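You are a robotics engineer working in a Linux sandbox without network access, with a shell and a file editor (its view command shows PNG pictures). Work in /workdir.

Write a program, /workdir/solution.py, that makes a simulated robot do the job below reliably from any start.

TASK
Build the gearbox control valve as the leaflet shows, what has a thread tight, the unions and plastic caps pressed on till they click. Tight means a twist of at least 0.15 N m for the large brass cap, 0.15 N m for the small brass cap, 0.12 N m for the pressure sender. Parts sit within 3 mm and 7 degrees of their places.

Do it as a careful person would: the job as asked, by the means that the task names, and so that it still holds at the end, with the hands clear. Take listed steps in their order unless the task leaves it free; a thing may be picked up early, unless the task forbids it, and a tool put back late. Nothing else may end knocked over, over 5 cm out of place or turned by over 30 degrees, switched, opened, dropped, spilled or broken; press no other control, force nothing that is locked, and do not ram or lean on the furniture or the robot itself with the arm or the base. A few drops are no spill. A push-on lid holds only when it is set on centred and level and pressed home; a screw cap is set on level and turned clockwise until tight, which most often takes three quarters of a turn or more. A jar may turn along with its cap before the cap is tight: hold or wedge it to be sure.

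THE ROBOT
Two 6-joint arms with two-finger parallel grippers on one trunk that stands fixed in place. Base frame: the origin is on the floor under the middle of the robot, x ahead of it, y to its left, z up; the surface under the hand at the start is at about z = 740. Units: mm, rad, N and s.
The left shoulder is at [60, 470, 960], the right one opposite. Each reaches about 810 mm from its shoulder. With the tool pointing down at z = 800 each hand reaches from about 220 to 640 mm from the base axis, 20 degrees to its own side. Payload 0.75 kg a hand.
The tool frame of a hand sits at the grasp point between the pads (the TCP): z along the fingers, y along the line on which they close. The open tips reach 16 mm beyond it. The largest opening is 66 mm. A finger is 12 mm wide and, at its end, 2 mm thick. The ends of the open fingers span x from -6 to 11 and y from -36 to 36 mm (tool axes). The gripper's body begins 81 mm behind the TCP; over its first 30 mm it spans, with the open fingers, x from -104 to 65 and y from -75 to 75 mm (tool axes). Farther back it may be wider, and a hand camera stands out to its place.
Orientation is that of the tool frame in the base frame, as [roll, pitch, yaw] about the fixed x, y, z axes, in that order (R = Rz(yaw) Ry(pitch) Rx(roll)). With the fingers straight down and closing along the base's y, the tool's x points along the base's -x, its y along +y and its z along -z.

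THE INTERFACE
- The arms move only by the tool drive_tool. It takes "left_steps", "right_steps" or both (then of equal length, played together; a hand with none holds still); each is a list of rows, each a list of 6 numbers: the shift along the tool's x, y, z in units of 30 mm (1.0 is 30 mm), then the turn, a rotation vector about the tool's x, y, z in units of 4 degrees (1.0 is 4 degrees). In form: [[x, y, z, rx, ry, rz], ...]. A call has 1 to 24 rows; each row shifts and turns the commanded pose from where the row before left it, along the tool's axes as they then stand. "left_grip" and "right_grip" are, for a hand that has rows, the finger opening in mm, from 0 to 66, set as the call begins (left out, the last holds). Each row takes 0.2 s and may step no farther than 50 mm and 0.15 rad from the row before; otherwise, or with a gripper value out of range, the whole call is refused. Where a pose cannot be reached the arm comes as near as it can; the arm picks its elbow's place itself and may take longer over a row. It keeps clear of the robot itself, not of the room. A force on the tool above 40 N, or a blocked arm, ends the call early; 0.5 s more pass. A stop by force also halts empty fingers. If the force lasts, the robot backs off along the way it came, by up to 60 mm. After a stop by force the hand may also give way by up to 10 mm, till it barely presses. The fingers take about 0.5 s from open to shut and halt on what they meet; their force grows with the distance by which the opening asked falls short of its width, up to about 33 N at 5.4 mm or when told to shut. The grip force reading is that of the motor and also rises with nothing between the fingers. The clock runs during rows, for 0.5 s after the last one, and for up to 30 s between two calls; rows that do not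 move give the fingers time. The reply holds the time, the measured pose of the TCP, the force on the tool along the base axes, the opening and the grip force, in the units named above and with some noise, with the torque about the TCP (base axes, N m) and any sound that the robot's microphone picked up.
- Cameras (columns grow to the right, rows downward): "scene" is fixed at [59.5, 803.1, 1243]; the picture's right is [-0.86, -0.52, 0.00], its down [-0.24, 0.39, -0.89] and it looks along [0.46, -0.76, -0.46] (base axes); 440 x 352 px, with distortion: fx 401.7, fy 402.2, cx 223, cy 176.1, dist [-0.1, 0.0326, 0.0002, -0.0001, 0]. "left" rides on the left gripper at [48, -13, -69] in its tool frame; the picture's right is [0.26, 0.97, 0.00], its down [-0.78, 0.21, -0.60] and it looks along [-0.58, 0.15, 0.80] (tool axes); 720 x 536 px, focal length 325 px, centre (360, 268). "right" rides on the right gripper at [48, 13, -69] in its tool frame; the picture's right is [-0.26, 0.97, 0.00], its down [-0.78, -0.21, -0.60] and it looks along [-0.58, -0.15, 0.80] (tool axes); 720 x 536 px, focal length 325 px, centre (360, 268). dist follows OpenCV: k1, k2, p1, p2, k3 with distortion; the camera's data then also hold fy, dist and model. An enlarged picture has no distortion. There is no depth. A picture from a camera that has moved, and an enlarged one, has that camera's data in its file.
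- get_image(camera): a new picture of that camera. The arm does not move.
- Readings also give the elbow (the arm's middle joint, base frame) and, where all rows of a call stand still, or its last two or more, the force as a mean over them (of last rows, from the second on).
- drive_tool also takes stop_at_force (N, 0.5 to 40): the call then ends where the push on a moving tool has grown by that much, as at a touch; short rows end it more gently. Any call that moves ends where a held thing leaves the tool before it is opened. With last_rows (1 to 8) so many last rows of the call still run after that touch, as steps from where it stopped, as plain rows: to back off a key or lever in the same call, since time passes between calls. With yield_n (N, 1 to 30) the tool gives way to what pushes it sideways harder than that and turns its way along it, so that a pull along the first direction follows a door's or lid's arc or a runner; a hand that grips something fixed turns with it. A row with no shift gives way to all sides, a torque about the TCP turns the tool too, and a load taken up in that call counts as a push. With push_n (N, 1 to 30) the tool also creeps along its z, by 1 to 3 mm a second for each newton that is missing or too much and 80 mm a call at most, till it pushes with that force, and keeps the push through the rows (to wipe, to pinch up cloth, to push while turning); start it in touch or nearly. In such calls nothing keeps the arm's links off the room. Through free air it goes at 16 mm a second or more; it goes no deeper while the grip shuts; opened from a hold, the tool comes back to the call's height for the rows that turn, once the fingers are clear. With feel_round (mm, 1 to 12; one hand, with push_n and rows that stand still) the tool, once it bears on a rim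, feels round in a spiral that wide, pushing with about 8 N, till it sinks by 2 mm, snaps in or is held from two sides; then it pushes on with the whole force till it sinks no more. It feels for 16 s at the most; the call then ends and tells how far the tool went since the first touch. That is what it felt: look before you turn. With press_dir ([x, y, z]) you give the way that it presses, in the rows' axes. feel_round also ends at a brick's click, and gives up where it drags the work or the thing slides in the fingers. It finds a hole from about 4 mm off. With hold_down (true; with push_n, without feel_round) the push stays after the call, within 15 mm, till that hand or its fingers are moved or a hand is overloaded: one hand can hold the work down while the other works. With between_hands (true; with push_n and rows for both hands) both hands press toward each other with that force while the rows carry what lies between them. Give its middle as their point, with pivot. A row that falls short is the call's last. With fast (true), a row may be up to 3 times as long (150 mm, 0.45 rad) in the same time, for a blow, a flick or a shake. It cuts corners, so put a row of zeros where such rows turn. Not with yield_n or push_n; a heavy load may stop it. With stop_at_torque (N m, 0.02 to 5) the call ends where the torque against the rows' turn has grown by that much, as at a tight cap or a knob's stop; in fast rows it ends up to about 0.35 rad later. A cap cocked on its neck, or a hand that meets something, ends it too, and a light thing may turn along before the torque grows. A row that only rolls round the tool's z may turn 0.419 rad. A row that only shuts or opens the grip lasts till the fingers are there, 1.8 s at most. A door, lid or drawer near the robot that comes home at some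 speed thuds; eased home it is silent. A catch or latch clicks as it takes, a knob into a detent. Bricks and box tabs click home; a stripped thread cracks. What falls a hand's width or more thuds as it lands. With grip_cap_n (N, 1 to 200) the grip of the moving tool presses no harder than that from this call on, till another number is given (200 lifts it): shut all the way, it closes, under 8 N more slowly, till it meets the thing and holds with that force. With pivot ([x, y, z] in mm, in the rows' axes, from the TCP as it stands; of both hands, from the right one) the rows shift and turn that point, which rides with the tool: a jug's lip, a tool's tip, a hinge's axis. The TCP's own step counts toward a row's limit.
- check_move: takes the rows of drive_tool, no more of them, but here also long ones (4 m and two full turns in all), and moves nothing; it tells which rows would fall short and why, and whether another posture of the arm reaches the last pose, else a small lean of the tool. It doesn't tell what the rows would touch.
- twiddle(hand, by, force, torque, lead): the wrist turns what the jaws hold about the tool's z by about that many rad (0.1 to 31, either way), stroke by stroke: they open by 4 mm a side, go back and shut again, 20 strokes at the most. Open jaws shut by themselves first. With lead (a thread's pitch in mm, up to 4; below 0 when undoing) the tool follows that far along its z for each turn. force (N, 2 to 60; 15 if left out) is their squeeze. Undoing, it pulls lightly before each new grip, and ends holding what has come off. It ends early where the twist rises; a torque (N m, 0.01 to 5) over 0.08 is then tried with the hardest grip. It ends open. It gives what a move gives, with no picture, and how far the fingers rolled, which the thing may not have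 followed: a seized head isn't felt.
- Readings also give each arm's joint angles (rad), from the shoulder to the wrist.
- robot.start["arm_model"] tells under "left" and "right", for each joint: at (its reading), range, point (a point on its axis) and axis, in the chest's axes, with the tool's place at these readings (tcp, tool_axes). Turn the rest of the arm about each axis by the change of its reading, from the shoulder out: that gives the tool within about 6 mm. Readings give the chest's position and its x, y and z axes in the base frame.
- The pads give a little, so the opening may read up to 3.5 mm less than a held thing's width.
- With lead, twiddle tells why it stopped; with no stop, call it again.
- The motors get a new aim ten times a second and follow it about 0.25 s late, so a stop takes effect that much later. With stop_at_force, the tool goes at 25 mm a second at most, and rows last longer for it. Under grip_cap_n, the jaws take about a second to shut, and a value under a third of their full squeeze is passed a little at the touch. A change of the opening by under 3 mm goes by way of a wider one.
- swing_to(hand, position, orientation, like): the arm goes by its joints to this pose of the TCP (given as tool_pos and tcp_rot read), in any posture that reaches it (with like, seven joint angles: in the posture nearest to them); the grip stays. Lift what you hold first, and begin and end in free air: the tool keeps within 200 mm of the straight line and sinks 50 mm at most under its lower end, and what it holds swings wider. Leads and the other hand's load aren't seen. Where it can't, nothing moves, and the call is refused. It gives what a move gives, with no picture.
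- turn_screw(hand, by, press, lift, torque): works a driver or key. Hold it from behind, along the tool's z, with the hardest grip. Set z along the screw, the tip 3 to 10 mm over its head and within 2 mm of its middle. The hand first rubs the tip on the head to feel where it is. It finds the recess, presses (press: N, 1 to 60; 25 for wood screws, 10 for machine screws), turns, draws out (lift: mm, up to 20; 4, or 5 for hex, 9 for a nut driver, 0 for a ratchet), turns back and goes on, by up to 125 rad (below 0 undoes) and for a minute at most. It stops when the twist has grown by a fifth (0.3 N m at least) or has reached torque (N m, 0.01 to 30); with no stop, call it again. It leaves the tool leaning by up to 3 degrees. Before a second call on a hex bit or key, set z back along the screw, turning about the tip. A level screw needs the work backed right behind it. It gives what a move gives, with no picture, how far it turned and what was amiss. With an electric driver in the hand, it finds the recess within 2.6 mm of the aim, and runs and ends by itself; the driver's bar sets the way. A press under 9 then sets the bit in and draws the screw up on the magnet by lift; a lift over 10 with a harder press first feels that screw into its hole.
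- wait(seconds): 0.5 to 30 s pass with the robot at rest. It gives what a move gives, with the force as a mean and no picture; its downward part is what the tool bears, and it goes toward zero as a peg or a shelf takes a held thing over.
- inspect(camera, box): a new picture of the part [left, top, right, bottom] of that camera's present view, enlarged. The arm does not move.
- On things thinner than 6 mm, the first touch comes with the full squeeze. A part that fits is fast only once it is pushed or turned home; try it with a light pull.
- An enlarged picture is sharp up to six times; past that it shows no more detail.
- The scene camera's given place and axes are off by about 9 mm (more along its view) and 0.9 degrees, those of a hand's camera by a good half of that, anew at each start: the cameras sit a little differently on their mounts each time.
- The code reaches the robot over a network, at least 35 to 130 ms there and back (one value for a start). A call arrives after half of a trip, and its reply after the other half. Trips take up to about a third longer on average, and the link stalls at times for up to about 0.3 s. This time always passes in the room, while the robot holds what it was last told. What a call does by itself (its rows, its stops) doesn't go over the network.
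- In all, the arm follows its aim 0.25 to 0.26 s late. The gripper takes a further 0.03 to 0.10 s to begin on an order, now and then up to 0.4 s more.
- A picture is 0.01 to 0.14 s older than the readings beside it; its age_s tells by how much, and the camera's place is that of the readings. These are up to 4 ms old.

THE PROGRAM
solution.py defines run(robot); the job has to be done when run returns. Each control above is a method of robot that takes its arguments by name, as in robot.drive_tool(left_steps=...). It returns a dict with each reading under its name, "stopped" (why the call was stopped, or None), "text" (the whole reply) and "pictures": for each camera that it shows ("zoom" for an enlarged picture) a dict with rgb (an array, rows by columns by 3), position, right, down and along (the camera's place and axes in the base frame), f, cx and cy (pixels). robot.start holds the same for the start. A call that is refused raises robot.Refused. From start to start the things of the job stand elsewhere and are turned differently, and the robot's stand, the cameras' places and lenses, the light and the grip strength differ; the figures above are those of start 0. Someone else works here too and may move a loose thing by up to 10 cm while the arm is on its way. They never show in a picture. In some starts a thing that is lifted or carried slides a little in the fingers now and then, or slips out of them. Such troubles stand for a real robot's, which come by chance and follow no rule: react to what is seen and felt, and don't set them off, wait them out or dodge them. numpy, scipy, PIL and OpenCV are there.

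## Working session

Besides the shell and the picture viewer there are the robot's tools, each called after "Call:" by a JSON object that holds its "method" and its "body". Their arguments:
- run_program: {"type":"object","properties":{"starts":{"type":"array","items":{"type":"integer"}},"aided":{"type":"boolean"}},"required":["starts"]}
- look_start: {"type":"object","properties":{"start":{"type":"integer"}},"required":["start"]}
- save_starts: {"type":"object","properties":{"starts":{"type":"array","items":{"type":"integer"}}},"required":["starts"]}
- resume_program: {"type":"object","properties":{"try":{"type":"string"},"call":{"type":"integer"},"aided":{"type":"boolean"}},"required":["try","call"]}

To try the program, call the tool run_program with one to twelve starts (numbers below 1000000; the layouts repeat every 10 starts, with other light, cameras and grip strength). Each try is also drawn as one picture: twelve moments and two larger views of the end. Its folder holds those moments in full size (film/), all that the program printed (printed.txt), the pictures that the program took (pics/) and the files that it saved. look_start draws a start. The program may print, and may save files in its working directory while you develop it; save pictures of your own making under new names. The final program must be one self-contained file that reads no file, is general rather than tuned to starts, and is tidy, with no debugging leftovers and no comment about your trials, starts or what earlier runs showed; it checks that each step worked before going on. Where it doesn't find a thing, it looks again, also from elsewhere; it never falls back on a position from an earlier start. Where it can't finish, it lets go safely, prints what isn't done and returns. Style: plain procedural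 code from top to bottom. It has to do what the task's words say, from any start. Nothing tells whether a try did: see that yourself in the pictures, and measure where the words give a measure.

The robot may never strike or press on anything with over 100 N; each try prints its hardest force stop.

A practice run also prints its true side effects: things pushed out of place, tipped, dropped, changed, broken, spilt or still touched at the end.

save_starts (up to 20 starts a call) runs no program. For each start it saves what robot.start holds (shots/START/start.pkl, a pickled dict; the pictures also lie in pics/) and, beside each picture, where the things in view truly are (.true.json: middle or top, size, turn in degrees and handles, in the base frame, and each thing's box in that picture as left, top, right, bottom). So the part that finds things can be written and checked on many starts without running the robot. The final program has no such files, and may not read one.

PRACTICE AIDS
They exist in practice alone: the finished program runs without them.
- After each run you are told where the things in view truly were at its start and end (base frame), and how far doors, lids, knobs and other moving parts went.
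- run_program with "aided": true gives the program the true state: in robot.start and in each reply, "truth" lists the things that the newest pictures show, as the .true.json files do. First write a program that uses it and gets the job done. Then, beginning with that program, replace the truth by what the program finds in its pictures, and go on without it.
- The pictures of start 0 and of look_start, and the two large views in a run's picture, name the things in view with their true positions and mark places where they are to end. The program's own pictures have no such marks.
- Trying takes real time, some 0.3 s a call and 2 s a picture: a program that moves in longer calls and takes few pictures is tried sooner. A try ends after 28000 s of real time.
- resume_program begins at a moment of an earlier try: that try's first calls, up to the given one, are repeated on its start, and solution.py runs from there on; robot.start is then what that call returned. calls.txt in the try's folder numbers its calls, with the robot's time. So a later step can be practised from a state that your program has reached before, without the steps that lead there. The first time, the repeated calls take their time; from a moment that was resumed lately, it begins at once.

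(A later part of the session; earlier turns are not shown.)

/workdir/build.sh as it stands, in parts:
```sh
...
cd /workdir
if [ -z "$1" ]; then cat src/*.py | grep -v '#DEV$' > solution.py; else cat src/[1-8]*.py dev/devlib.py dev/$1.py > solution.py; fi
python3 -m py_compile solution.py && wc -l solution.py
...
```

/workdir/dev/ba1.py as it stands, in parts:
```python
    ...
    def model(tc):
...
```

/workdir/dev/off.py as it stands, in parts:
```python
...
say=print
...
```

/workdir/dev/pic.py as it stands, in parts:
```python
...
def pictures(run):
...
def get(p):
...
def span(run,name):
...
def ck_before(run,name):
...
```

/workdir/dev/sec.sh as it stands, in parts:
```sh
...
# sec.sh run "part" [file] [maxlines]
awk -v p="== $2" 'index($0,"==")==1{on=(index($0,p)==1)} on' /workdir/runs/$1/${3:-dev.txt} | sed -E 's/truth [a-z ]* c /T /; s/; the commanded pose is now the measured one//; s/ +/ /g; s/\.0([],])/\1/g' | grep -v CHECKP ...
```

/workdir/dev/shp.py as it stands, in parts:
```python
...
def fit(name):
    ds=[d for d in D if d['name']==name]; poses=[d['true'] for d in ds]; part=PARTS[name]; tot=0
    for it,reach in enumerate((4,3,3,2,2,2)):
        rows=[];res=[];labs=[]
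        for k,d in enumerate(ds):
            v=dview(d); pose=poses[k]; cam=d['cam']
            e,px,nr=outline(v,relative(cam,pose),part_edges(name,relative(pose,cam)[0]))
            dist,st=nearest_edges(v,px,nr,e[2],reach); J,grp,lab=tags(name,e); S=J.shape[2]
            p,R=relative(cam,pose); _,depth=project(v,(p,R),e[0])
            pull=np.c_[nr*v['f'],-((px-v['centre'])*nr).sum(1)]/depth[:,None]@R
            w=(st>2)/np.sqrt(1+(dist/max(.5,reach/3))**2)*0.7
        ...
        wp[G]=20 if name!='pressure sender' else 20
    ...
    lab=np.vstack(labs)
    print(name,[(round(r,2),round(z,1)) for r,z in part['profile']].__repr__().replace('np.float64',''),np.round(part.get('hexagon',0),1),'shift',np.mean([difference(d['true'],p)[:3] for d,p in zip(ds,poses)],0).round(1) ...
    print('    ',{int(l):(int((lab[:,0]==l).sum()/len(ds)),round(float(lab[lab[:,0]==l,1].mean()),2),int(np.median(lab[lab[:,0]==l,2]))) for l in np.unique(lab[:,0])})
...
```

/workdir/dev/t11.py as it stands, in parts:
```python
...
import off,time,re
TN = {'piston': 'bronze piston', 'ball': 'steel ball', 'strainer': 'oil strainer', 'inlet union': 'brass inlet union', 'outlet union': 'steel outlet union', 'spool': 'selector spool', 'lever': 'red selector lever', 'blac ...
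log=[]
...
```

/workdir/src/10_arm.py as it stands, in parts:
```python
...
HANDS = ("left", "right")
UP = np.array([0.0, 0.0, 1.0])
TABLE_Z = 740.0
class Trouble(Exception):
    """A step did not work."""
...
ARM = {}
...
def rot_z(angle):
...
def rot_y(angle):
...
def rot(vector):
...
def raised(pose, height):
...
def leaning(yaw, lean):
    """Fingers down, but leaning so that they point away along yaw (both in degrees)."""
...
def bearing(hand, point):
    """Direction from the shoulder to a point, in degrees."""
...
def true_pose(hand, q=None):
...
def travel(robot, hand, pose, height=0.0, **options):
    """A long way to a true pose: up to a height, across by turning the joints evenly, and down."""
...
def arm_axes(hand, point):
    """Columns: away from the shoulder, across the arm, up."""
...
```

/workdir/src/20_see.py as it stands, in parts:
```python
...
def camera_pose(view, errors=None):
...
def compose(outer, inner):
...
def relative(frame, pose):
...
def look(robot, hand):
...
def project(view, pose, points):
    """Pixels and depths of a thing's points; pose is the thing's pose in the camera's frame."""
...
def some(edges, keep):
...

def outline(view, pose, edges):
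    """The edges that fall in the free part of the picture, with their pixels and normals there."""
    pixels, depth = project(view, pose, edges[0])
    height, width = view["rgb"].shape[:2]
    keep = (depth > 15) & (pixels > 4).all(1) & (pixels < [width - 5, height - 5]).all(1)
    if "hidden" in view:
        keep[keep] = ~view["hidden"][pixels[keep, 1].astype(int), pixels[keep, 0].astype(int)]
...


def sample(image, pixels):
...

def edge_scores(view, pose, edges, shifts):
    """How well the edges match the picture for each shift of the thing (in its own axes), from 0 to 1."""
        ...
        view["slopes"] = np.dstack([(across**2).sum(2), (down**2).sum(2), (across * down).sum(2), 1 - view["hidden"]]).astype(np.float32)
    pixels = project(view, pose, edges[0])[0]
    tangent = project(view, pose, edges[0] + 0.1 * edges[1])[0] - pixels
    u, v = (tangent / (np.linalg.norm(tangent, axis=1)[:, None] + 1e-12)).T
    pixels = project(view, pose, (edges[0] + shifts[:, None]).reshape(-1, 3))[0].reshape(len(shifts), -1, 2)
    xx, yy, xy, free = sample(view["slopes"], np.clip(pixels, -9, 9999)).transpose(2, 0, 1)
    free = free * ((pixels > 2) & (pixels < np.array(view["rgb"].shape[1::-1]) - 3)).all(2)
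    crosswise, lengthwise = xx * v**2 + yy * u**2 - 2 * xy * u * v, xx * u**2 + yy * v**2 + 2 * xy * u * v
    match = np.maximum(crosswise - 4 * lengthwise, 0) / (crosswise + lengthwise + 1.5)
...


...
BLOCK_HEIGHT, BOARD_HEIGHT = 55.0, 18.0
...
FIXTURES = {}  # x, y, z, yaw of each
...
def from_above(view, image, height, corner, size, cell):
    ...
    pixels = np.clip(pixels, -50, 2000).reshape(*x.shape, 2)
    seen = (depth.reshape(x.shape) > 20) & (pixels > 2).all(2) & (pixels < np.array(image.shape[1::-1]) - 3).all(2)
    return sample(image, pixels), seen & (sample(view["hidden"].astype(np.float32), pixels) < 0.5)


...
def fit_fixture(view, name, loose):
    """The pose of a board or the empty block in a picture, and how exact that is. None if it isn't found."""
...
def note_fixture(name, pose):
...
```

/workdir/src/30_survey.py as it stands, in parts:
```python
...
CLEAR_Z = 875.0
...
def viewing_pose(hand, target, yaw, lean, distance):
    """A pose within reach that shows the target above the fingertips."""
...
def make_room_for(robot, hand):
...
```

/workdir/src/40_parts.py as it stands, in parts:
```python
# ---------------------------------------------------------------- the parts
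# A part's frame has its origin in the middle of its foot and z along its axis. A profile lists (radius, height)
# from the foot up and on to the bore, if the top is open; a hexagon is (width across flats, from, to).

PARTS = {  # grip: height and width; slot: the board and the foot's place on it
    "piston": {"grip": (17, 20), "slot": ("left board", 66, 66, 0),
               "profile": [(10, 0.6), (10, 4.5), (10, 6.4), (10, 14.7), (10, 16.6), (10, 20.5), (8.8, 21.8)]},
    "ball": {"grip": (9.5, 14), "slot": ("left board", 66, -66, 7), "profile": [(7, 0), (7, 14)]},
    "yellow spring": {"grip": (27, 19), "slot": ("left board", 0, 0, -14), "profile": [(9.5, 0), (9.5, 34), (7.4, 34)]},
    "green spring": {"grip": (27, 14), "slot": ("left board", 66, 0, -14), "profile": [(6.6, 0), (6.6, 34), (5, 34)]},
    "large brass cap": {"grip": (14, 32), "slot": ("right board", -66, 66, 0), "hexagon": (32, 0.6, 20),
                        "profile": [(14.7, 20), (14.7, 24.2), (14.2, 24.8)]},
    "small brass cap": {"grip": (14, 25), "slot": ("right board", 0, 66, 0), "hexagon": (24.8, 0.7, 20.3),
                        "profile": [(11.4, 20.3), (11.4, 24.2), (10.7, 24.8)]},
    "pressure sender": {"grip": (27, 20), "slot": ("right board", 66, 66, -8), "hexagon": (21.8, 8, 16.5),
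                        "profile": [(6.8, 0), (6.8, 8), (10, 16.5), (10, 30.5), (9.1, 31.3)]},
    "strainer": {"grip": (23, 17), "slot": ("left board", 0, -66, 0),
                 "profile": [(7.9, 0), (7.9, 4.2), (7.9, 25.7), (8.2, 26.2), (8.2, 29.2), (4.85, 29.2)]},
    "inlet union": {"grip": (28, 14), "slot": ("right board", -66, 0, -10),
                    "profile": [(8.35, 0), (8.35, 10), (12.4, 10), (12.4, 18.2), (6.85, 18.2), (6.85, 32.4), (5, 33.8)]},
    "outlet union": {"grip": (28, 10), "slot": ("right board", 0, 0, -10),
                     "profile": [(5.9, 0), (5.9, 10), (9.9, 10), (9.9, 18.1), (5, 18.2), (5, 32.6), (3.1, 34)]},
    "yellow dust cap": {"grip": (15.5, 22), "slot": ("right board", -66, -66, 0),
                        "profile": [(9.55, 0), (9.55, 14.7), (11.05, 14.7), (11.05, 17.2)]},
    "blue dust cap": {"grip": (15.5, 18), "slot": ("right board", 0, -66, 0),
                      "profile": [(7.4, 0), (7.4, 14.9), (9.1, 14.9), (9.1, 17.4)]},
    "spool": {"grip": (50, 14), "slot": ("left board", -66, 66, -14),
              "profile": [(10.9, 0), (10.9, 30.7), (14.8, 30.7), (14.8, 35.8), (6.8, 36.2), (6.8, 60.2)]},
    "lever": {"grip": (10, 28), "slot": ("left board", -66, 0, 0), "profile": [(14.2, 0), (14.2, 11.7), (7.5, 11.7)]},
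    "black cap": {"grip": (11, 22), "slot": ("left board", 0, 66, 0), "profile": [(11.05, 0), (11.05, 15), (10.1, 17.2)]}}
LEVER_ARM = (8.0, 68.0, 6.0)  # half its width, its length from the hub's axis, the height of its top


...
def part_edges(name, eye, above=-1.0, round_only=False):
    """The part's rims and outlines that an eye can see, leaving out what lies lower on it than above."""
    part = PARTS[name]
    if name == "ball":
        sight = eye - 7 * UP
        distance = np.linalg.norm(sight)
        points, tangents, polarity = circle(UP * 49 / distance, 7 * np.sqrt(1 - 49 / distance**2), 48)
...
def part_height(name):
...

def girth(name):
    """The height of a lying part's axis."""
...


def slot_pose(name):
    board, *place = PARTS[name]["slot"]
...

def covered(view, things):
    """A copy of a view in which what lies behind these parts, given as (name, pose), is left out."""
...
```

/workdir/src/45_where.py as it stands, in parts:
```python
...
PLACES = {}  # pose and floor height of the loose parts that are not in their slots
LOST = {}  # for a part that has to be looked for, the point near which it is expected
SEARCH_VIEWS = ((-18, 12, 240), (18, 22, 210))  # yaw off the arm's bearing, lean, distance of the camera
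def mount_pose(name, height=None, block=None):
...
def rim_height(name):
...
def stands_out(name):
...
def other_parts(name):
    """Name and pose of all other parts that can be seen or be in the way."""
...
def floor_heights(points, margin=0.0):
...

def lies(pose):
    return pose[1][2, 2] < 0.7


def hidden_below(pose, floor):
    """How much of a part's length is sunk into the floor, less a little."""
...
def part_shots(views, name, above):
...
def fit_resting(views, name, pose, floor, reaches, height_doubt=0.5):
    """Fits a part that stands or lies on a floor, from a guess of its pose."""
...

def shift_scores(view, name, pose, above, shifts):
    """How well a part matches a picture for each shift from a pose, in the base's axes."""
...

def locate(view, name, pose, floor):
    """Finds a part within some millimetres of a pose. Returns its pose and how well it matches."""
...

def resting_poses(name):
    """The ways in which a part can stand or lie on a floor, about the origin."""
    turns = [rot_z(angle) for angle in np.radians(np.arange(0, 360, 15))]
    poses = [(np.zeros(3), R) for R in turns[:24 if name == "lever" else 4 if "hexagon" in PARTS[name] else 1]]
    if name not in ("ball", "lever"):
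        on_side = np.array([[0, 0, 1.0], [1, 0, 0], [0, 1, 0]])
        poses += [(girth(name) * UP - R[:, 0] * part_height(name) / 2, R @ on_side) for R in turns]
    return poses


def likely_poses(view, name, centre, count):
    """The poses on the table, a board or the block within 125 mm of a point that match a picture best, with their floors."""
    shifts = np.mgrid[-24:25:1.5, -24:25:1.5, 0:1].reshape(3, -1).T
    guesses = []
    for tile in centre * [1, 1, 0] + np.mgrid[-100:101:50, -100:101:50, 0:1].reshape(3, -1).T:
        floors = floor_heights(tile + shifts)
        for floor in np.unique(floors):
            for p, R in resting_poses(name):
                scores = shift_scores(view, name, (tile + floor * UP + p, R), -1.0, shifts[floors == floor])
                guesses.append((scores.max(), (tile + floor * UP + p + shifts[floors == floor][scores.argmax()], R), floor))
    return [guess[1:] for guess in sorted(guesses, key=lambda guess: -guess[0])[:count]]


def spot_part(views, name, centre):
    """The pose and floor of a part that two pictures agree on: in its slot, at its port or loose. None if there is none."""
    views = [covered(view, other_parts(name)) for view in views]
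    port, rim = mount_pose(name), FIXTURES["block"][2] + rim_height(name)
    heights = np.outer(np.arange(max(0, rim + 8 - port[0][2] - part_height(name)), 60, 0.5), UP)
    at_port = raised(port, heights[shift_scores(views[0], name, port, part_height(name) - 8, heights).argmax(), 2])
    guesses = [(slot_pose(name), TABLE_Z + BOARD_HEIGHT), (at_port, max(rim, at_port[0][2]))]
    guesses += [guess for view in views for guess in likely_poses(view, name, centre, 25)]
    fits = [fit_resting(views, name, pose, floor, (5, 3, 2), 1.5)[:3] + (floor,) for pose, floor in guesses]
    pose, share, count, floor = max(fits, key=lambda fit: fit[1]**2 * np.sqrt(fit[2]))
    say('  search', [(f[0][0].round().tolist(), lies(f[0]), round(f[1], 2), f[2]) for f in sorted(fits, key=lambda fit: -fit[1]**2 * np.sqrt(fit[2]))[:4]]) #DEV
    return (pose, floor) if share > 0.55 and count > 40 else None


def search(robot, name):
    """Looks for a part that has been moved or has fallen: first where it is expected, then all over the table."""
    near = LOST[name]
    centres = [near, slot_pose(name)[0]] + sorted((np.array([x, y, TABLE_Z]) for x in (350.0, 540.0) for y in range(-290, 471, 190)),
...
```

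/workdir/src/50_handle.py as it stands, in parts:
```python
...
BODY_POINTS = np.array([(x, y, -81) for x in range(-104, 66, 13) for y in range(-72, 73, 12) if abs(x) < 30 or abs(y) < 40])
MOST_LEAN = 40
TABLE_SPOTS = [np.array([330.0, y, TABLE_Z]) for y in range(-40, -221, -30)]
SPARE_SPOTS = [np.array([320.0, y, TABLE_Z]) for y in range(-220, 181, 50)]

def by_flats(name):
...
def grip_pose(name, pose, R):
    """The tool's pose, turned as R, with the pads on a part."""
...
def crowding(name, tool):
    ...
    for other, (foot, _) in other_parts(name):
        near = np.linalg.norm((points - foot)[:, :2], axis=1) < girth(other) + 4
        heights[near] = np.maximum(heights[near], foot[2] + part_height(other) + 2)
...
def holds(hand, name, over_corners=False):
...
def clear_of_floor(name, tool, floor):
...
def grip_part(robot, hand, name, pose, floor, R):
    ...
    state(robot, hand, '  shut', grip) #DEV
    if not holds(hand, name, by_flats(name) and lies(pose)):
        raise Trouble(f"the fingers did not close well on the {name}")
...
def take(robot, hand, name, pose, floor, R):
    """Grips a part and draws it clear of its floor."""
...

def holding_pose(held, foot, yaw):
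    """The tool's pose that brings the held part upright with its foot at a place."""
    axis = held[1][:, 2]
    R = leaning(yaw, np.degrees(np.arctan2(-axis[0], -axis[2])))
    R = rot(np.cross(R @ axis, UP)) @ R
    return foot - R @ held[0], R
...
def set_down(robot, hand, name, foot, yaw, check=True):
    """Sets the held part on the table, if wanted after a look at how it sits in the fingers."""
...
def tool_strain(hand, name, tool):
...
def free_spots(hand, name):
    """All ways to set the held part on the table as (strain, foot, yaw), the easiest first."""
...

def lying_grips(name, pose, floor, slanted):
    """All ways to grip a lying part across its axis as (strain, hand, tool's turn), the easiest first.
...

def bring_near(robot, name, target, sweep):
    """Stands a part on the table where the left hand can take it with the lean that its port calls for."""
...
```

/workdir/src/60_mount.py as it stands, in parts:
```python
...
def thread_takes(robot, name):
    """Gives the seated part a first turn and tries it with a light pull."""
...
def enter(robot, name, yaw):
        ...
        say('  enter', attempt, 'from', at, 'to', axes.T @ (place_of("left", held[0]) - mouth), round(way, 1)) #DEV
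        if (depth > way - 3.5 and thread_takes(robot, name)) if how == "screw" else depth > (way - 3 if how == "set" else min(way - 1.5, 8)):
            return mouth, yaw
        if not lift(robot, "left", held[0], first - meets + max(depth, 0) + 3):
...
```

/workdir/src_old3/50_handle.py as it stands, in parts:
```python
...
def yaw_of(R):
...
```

View /workdir/m.png

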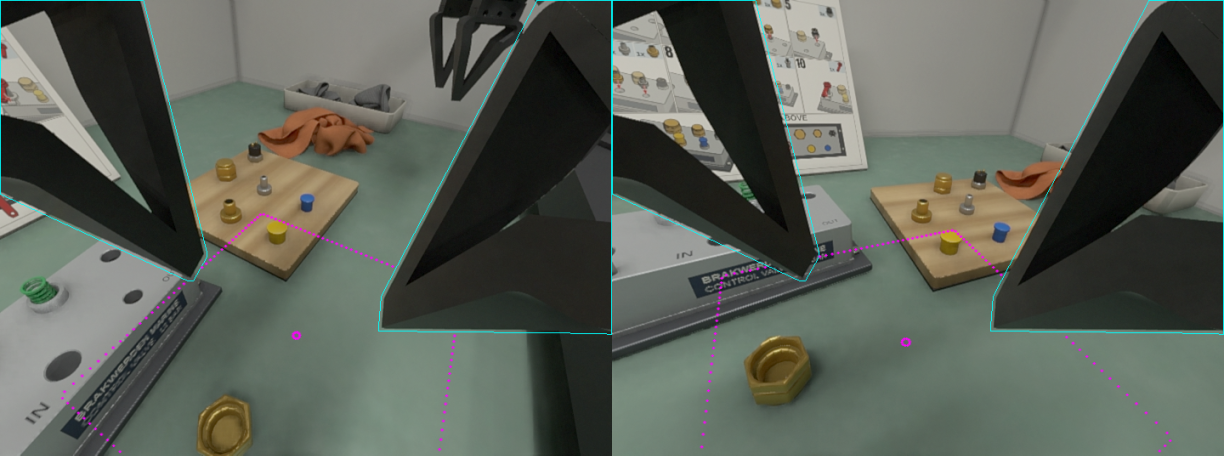

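```bash
cd /workdir && cp -r src src_old4 && python3 - <<'EOF'
def sub(f,a,b,new):
    s=open(f).read(); i=s.index(a); j=s.index(b,i) if b else len(s); open(f,'w').write(s[:i]+new+s[j:])
def rep(f,a,b):
    s=open(f).read(); assert s.count(a)==1,(f,a,s.count(a)); open(f,'w').write(s.replace(a,b))
f='src/40_parts.py'
sub(f,"# A part's frame","LEVER_ARM",'''# A part's frame has its origin in the middle of its foot and z along its axis. A profile lists (radius, height)
# from the foot up, with the rim of a bore at either end; a hexagon is (width across flats, from, to).

PARTS = {  # grip: height and width; slot: the board and the foot's place on it; falls: the other tilts at which it can rest
    "piston": {"grip": (17, 20), "slot": ("left board", 66, 66, 0), "falls": [90],
               "profile": [(10, 0.6), (10, 4.5), (10, 6.4), (10, 14.7), (10, 16.6), (10, 20.5), (8.8, 21.8)]},
    "ball": {"grip": (9.5, 14), "slot": ("left board", 66, -66, 7), "falls": [], "profile": [(7, 0), (7, 14)]},
    "yellow spring": {"grip": (27, 19), "slot": ("left board", 0, 0, -14), "falls": [90], "profile": [(9.5, 0), (9.5, 34), (7.4, 34)]},
    "green spring": {"grip": (27, 14), "slot": ("left board", 66, 0, -14), "falls": [90], "profile": [(6.6, 0), (6.6, 34), (5, 34)]},
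    "large brass cap": {"grip": (14, 32), "slot": ("right board", -66, 66, 0), "falls": [90, 180], "hexagon": (32, 0.6, 20),
                        "profile": [(14.3, 0.3), (14.7, 20), (14.7, 24.2), (14.2, 24.8)]},
    "small brass cap": {"grip": (14, 25), "slot": ("right board", 0, 66, 0), "falls": [90, 180], "hexagon": (24.8, 0.7, 20.3),
                        "profile": [(11, 0.3), (11.4, 20.3), (11.4, 24.2), (10.7, 24.8)]},
    "pressure sender": {"grip": (27, 20), "slot": ("right board", 66, 66, -8), "falls": [91], "hexagon": (21.8, 8, 16.5),
                        "profile": [(6.8, 0), (6.8, 8), (10, 16.5), (10, 30.5), (9.1, 31.3)]},
    "strainer": {"grip": (23, 17), "slot": ("left board", 0, -66, 0), "falls": [90, 180],
                 "profile": [(7.9, 0), (7.9, 4.2), (7.9, 25.7), (8.2, 26.2), (8.2, 29.2), (4.85, 29.2)]},
    "inlet union": {"grip": (28, 14), "slot": ("right board", -66, 0, -10), "falls": [68, 90, 111],
                    "profile": [(8.35, 0), (8.35, 10), (12.4, 10), (12.4, 18.2), (6.85, 18.2), (6.85, 32.4), (5, 33.8)]},
    "outlet union": {"grip": (28, 10), "slot": ("right board", 0, 0, -10), "falls": [68, 90, 109],
                     "profile": [(5.9, 0), (5.9, 10), (9.9, 10), (9.9, 18.1), (5, 18.2), (5, 32.6), (3.1, 34)]},
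    "yellow dust cap": {"grip": (15.5, 22), "slot": ("right board", -66, -66, 0), "falls": [84, 180],
                        "profile": [(7.1, 0), (9.55, 0), (9.55, 14.7), (11.05, 14.7), (11.05, 17.2)]},
    "blue dust cap": {"grip": (15.5, 18), "slot": ("right board", 0, -66, 0), "falls": [84, 180],
                      "profile": [(5.2, 0), (7.4, 0), (7.4, 14.9), (9.1, 14.9), (9.1, 17.4)]},
    "spool": {"grip": (50, 14), "slot": ("left board", -66, 66, -14), "falls": [83, 108],
              "profile": [(10.9, 0), (10.9, 30.7), (14.8, 30.7), (14.8, 35.8), (6.8, 36.2), (6.8, 60.2)]},
    "lever": {"grip": (10, 28), "slot": ("left board", -66, 0, 0), "falls": [], "profile": [(14.2, 0), (14.2, 11.7), (7.5, 11.7)]},
    "black cap": {"grip": (11, 22), "slot": ("left board", 0, 66, 0), "falls": [90, 180],
                  "profile": [(7.1, 0), (11.05, 0), (11.05, 15), (10.1, 17.2)]}}
''')
sub(f,"def girth","def slot_pose",'''def rings_of(name, hexagon_scale=0.5):
    """The radii and heights of a part's rims, its hexagon taken as round."""
    flats, *ends = PARTS[name].get("hexagon", [0])
    return np.array(sorted(PARTS[name]["profile"] + [(flats * hexagon_scale, z) for z in ends], key=lambda ring: ring[1]), float)


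def middle_height(name, rise):
    """The height of the middle of a resting part's axis, of which rise is the upward share."""
    radii, heights = rings_of(name).T
    return np.max(radii * np.sqrt(max(1 - rise**2, 0)) - (heights - part_height(name) / 2) * rise)


''')
rep(f,'''        part = PARTS[name]
        rings = sorted(part["profile"] + [(part["hexagon"][0] * 0.58, z) for z in part["hexagon"][1:]] if "hexagon" in part else part["profile"],
                       key=lambda ring: ring[1])
''','''        rings = rings_of(name, 0.58)
''')
f='src/45_where.py'
sub(f,"def resting_poses",None,'''def resting_poses(name):
    """The ways in which a part can stand or lie on a floor, about the origin."""
    poses = []
    for tilt in [0] + PARTS[name]["falls"]:
        turns = 24 if tilt % 180 or name == "lever" else 4 if "hexagon" in PARTS[name] else 1
        for heading in np.radians(15 * np.arange(turns)):
            R = rot_z(heading) @ rot_y(np.radians(tilt)) @ rot_z(np.pi / 2)
            poses.append((middle_height(name, R[2, 2]) * UP - R[:, 2] * part_height(name) / 2, R))
    return poses


def likely_poses(view, name, centre, count):
    """The poses on the table, a board or the block within 125 mm of a point that match a picture best, with their floors."""
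    camera, guesses = camera_pose(view), []
    xx, yy, _, free = cv2.split(slopes_of(view))
    busy = cv2.GaussianBlur(np.minimum(xx + yy, 6) * free, (0, 0), 7)
    for tile in centre * [1, 1, 0] + np.mgrid[-100:101:50, -100:101:50, 0:1].reshape(3, -1).T:
        shifts = np.mgrid[-24:25:1.5, -24:25:1.5, 0:1].reshape(3, -1).T
        floors = floor_heights(tile + shifts)
        pixels = project(view, relative(camera, (tile, np.eye(3))), shifts + np.outer(floors + 10, UP))[0]
        worthwhile = in_picture(view, pixels) & (sample(busy, np.clip(pixels, 0, 9999)[None])[0] > 1.0)
        for floor in np.unique(floors[worthwhile]):
            places = shifts[worthwhile & (floors == floor)]
            for p, R in resting_poses(name):
                scores = shift_scores(view, name, (tile + floor * UP + p, R), -1.0, places, 3)
                guesses.append((scores.max(), (tile + floor * UP + p + places[scores.argmax()], R), floor))
    return [guess[1:] for guess in sorted(guesses, key=lambda guess: -guess[0])[:count]]


def spot_part(views, name, centre):
    """Where two pictures agree best on a part: in its slot, at its port or loose.
    Returns the share of its edges that they show there, its pose and its floor."""
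    views = [covered(view, other_parts(name)) for view in views]
    guesses = [(slot_pose(name), TABLE_Z + BOARD_HEIGHT)] + [guess for view in views for guess in likely_poses(view, name, centre, 30)]
    if stands_out(name):
        port, rim = mount_pose(name), FIXTURES["block"][2] + rim_height(name)
        heights = np.outer(np.arange(0, 60, 0.5), UP)
        port = raised(port, heights[shift_scores(views[0], name, port, part_height(name) - 8, heights).argmax(), 2])
        guesses.append((port, max(rim, port[0][2])))
    fits = []
    for guess, floor in guesses:
        pose, _, count, _ = fit_resting(views, name, guess, floor, (5, 3, 2), 1.5)
        total = sum(len(model(relative(pose, camera)[0])[0]) for _, camera, model in part_shots(views, name, hidden_below(pose, floor)))
        fits.append((count / max(total, 60) * (abs(middle_of(name, pose)[2] - middle_of(name, guess)[2]) < 3.5), pose, floor))
    say('  search', [(middle_of(name, f[1]).round().tolist(), round(np.degrees(np.arccos(f[1][1][2, 2]))), round(f[0], 2)) for f in sorted(fits, key=lambda fit: -fit[0])[:30] if f[0] == max(g[0] for g in fits if np.linalg.norm(g[1][0] - f[1][0]) < 5)][:4]) #DEV
    return max(fits, key=lambda fit: fit[0])


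def search(robot, name):
    """Looks for a part that has been moved or has fallen: first where it is expected, then all over the table."""
    near, finds = LOST[name], []
    others = [np.array([x, y, TABLE_Z]) for x in (370.0, 540.0) for y in range(-270, 451, 180)]
    for centre in [near] + sorted(others, key=lambda other: np.linalg.norm(other - near)):
        hand, views = "left" if centre[1] > -20 else "right", []
        make_room_for(robot, hand)
        target = np.r_[centre[:2], TABLE_Z + 20] - 20 * arm_axes(hand, centre)[:, 0]
        for yaw, lean, distance in SEARCH_VIEWS:
            travel(robot, hand, viewing_pose(hand, target, yaw, lean, distance), CLEAR_Z, grip=66, rest=2)
            views.append(look(robot, hand))
        board = fit_fixture(views[0], hand + " board", False) or fit_fixture(views[0], hand + " board", True)
        if board is not None and np.linalg.norm(board[0][0] - FIXTURES[hand + " board"][:3]) < 120:
            note_fixture(hand + " board", board[0])
        finds.append(spot_part(views, name, centre))
        if finds[-1][0] > 0.6:
            break
    share, pose, floor = max(finds, key=lambda find: find[0])
    if share < 0.4:
        raise Trouble(f"the {name} is not found")
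    PLACES[name] = pose, floor
    del LOST[name]
''')
sub(f,"def shift_scores","def locate",'''def shift_scores(view, name, pose, above, shifts, every=1):
    """How well a part matches a picture for each shift from a pose, in the base's axes."""
    camera = camera_pose(view)
    edges = some(part_edges(name, relative(pose, camera)[0], above), slice(None, None, every))
    return edge_scores(view, relative(camera, pose), edges, shifts @ pose[1])


''')
rep(f,'''def hidden_below(''','''def middle_of(name, pose):
    return pose[0] + pose[1][:, 2] * part_height(name) / 2


def hidden_below(''')
rep(f,'''def lies(pose):
''','''def has_fallen(pose):
''')
f='src/20_see.py'
rep(f,'''    height, width = view["rgb"].shape[:2]
    keep = (depth > 15) & (pixels > 4).all(1) & (pixels < [width - 5, height - 5]).all(1)
''','''    keep = (depth > 15) & in_picture(view, pixels)
''')
rep(f,'''def outline(view''','''def in_picture(view, pixels):
    return ((pixels > 4) & (pixels < np.array(view["rgb"].shape[1::-1]) - 5)).all(-1)


def outline(view''')
sub(f,"def edge_scores","    pixels = project(view, pose, edges[0])[0]\n    tangent",'''def slopes_of(view):
    """For each pixel, the squares and the product of the picture's slopes across and down, and whether it is free."""
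    if "slopes" not in view:
        light = cv2.GaussianBlur(np.sqrt(view["rgb"] + 4), (0, 0), 1.3)
        across, down = cv2.Sobel(light, -1, 1, 0), cv2.Sobel(light, -1, 0, 1)
        view["slopes"] = np.dstack([(across**2).sum(2), (down**2).sum(2), (across * down).sum(2), 1 - view["hidden"]]).astype(np.float32)
    return view["slopes"]


def edge_scores(view, pose, edges, shifts):
    """How well the edges match the picture for each shift of the thing (in its own axes), from 0 to 1."""
''')
rep(f,'sample(view["slopes"], np.clip','sample(slopes_of(view), np.clip')
rep(f,'''    free = free * ((pixels > 2) & (pixels < np.array(view["rgb"].shape[1::-1]) - 3)).all(2)
''','''    free = free * in_picture(view, pixels)
''')
rep(f,'''(depth.reshape(x.shape) > 20) & (pixels > 2).all(2) & (pixels < np.array(image.shape[1::-1]) - 3).all(2)''','''(depth.reshape(x.shape) > 20) & in_picture(view, pixels)''')
f='src/50_handle.py'
rep(f,'< girth(other) + 4','< rings_of(other)[:, 0].max() + 4')
sub(f,"def lying_grips","def bring_near",'''def tumbling_grips(name, pose, floor, tilt):
    """All ways to grip a fallen part so that the wrist can bring its axis about to a tilt, the easiest first.
    Each is the strain, the hand, the tool's turn, and its lean at that tilt."""
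    axis = pose[1][:, 2]
    if abs(axis[2]) > 0.8:
        yaws, rolls = yaw_of(pose[1]) + np.arange(0, 360, 60 if by_flats(name) else 20), [0]
    else:
        yaws, rolls = np.degrees(np.arctan2(axis[1], axis[0])) + np.array([0, 180]), [0, -8, 8, -16, 16]
    ways = [(np.inf, None, None, None)]
    for yaw, roll, first in ((yaw, roll, lean) for yaw in yaws for roll in rolls for lean in range(LEANS[0], LEANS[1] + 1, 15)):
        R = rot(np.radians(roll) * axis) @ leaning(yaw, first)
        lean = upright_lean(R.T @ axis)
        lean -= np.sign(lean) * tilt
        last = np.clip(lean, *LEANS)
        if abs(lean - last) < 12:
            tool = clear_of_floor(name, grip_pose(name, pose, R), floor)
            bother = (abs(lean - last) + abs(roll)) / 100 + (abs(first - 10) + abs(last - 10)) / 2000
            ways += [(tool_strain(hand, name, tool) + bother, hand, R, last) for hand in HANDS]
    return sorted(ways, key=lambda way: way[0])


def tumble(robot, name, way, tilt):
    """Takes a fallen part and sets it on the table at a tilt; if not upright, then so that the next grip will be easy."""
    _, hand, R, lean = way
    pose, floor = PLACES[name]
    take(robot, hand, name, pose, floor, R)
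    held, level = ARM[hand]["held"], leaning(0, lean).T
    underside = ARM[hand]["held"] = middle_of(name, held) - level[:, 2] * middle_height(name, level[:, 2] @ held[1][:, 2]), level
    spots = free_spots(hand, name)[:100]
    if tilt:
        spots = [(strain + tumbling_grips(name, compose(holding_pose(underside, foot, yaw), held), TABLE_Z, 0)[0][0], foot, yaw)
                 for strain, foot, yaw in spots]
    strain, foot, yaw = min(spots, key=lambda spot: spot[0])
    say('  to spot', round(strain, 2), foot, round(yaw - bearing(hand, foot)), 'lean', round(lean)) #DEV
    set_down(robot, hand, name, foot, yaw, check=False)
    LOST[name] = foot


def stand_up(robot, name):
    """Stands a fallen part upright or, where the wrist can't do that at once, lays it so that it can."""
    upright, level = (tumbling_grips(name, *PLACES[name], tilt)[0] for tilt in (0, 90))
    say('  tumbling', upright[:2], level[:2]) #DEV
    if upright[0] < level[0] + 0.13:
        tumble(robot, name, upright, 0)
    else:
        tumble(robot, name, level, 90)


''')
rep(f,'''def holding_pose(held, foot, yaw):
    """The tool's pose that brings the held part upright with its foot at a place."""
    axis = held[1][:, 2]
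    R = leaning(yaw, np.degrees(np.arctan2(-axis[0], -axis[2])))
''','''def upright_lean(axis):
    """The lean that brings an axis, given in the tool's frame, upright."""
    return np.degrees(np.arctan2(-axis[0], -axis[2]))


def holding_pose(held, foot, yaw):
    """The tool's pose that brings the held part upright with its foot at a place."""
    axis = held[1][:, 2]
    R = leaning(yaw, upright_lean(axis))
''')
rep(f,'MOST_LEAN = 40\n','MOST_LEAN = 40\nLEANS = (-35, 55)  # beyond these, the gripper\'s body comes too near the table\n')
rep(f,'''    if not holds(hand, name, by_flats(name) and lies(pose)):''','''    if not (ARM[hand]["width"] > 3 if lies(pose) else holds(hand, name)):''')
import re,glob
for f in glob.glob('src/*.py'):
    s=open(f).read(); open(f,'w').write(re.sub(r'\blies\(','has_fallen(',s))
f='src/60_mount.py'
rep(f,'''        if (depth > way - 3.5 and thread_takes(robot, name)) if how == "screw" else depth > (way - 3 if how == "set" else min(way - 1.5, 8)):
''','''        enough = {"drop": min(way - 1.5, 8), "screw": 2.5 if by_flats(name) else -3, "click": way - 1.5, "set": way - 3}[how]
        if depth > enough and (how != "screw" or thread_takes(robot, name)):
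''')
EOF
./build.sh; cd dev; cat > t14.py <<'EOF'
from pic import *
import off,time,re
TN = {'piston': 'bronze piston', 'ball': 'steel ball', 'strainer': 'oil strainer', 'inlet union': 'brass inlet union', 'outlet union': 'steel outlet union', 'spool': 'selector spool', 'lever': 'red selector lever', 'black cap': 'black lever cap'}
for run,name in [(a.split(':')[0],a.split(':')[1]) for a in sys.argv[1:]]:
    P,L=pictures(run); a,b=span(run,name); ck_before(run,name)
    l=[p for p in P if a<p['call']<=b and p['kind'] in HANDS and p['r'][p['kind']+'_width']>63]
    for p,q in zip(l[::2],l[1::2]):
        views=[get(p),get(q)]; t=q['truth'][TN.get(name,name)]; hand=p['kind']
        cam=camera_pose(views[1]); ray=true_pose(hand)[1]@[-0.33,0.09 if hand=='left' else -0.09,0.94]; centre=cam[0]+ray*(760-cam[0][2])/ray[2]
        t0=time.time(); print(run[-2:],p['call'],hand[0],centre[:2].round(),'truth',t['centre'],t['tilt'],end=' '); spot_part(views,name,centre); print('      t',round(time.time()-t0))  if p is l[0] else 0
EOF
time python3 t14.py "023_start33:large brass cap" "023_start35:inlet union" "023_start35:piston" "023_start32:piston" "023_start30:large brass cap" | sed 's/np.float64//g; s/\.0\([],]\)/\1/g' | cut -c1-210
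```

```text
1713 solution.py
unused: []
Still running in the background as job /tmp/bash_jobs.1000/9ad6f2b2bbaa (pid 7669).
```

```bash
cd /workdir; ls; ls src dev; cat /tmp/bash_jobs.1000/9ad6f2b2bbaa/rc; cut -c1-220 /tmp/bash_jobs.1000/9ad6f2b2bbaa/stdout | head -80; wc -l src/*.py
```

```text
__pycache__
build.sh
dev
m.png
m2.png
m_scene.png
mont.py
pics
runs
shots
solution.py
src
src_old1
src_old2
src_old3
src_old4
start0
tab.py
dev:
an1.py
an10.py
an11.py
an12.py
an13.py
an14.py
an15.py
an16.py
an17.py
an18.py
an19.py
an2.py
an20.py
an21.py
an3.py
an4.py
an5.py
an6.py
an7.py
an8.py
an9.py
ba1.pkl
ba1.py
ba2.pkl
ba2.py
chk.py
data.py
devlib.py
ds.py
dsl.py
e1.py
e10.py
e11.py
e12.py
e13.py
e14.py
e2.py
e3.py
e4.py
e5.py
e6.py
e7.py
e8.py
e9.py
edge.py
fing1.py
fing2.py
fk.py
inhand.pkl
kin.py
lib0.py
mock.py
off.py
pic.py
prof1.py
prof2.py
raw.py
reach.py
reach2.py
rect.py
sec.sh
shp.py
t1.py
t10.py
t11.py
t12.py
t13.py
t14.py
t2.py
t3.py
t4.py
t5.py
t6.py
t7.py
t8.py
t9.py
zoom.pkl

src:
10_arm.py
20_see.py
30_survey.py
40_parts.py
45_where.py
50_handle.py
60_mount.py
90_run.py
1713 solution.py
unused: []
  352 src/10_arm.py
  378 src/20_see.py
   80 src/30_survey.py
  115 src/40_parts.py
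  215 src/45_where.py
  301 src/50_handle.py
  287 src/60_mount.py
   17 src/90_run.py
 1745 totalcat: /tmp/bash_jobs.1000/9ad6f2b2bbaa/rc: No such file or directory
```

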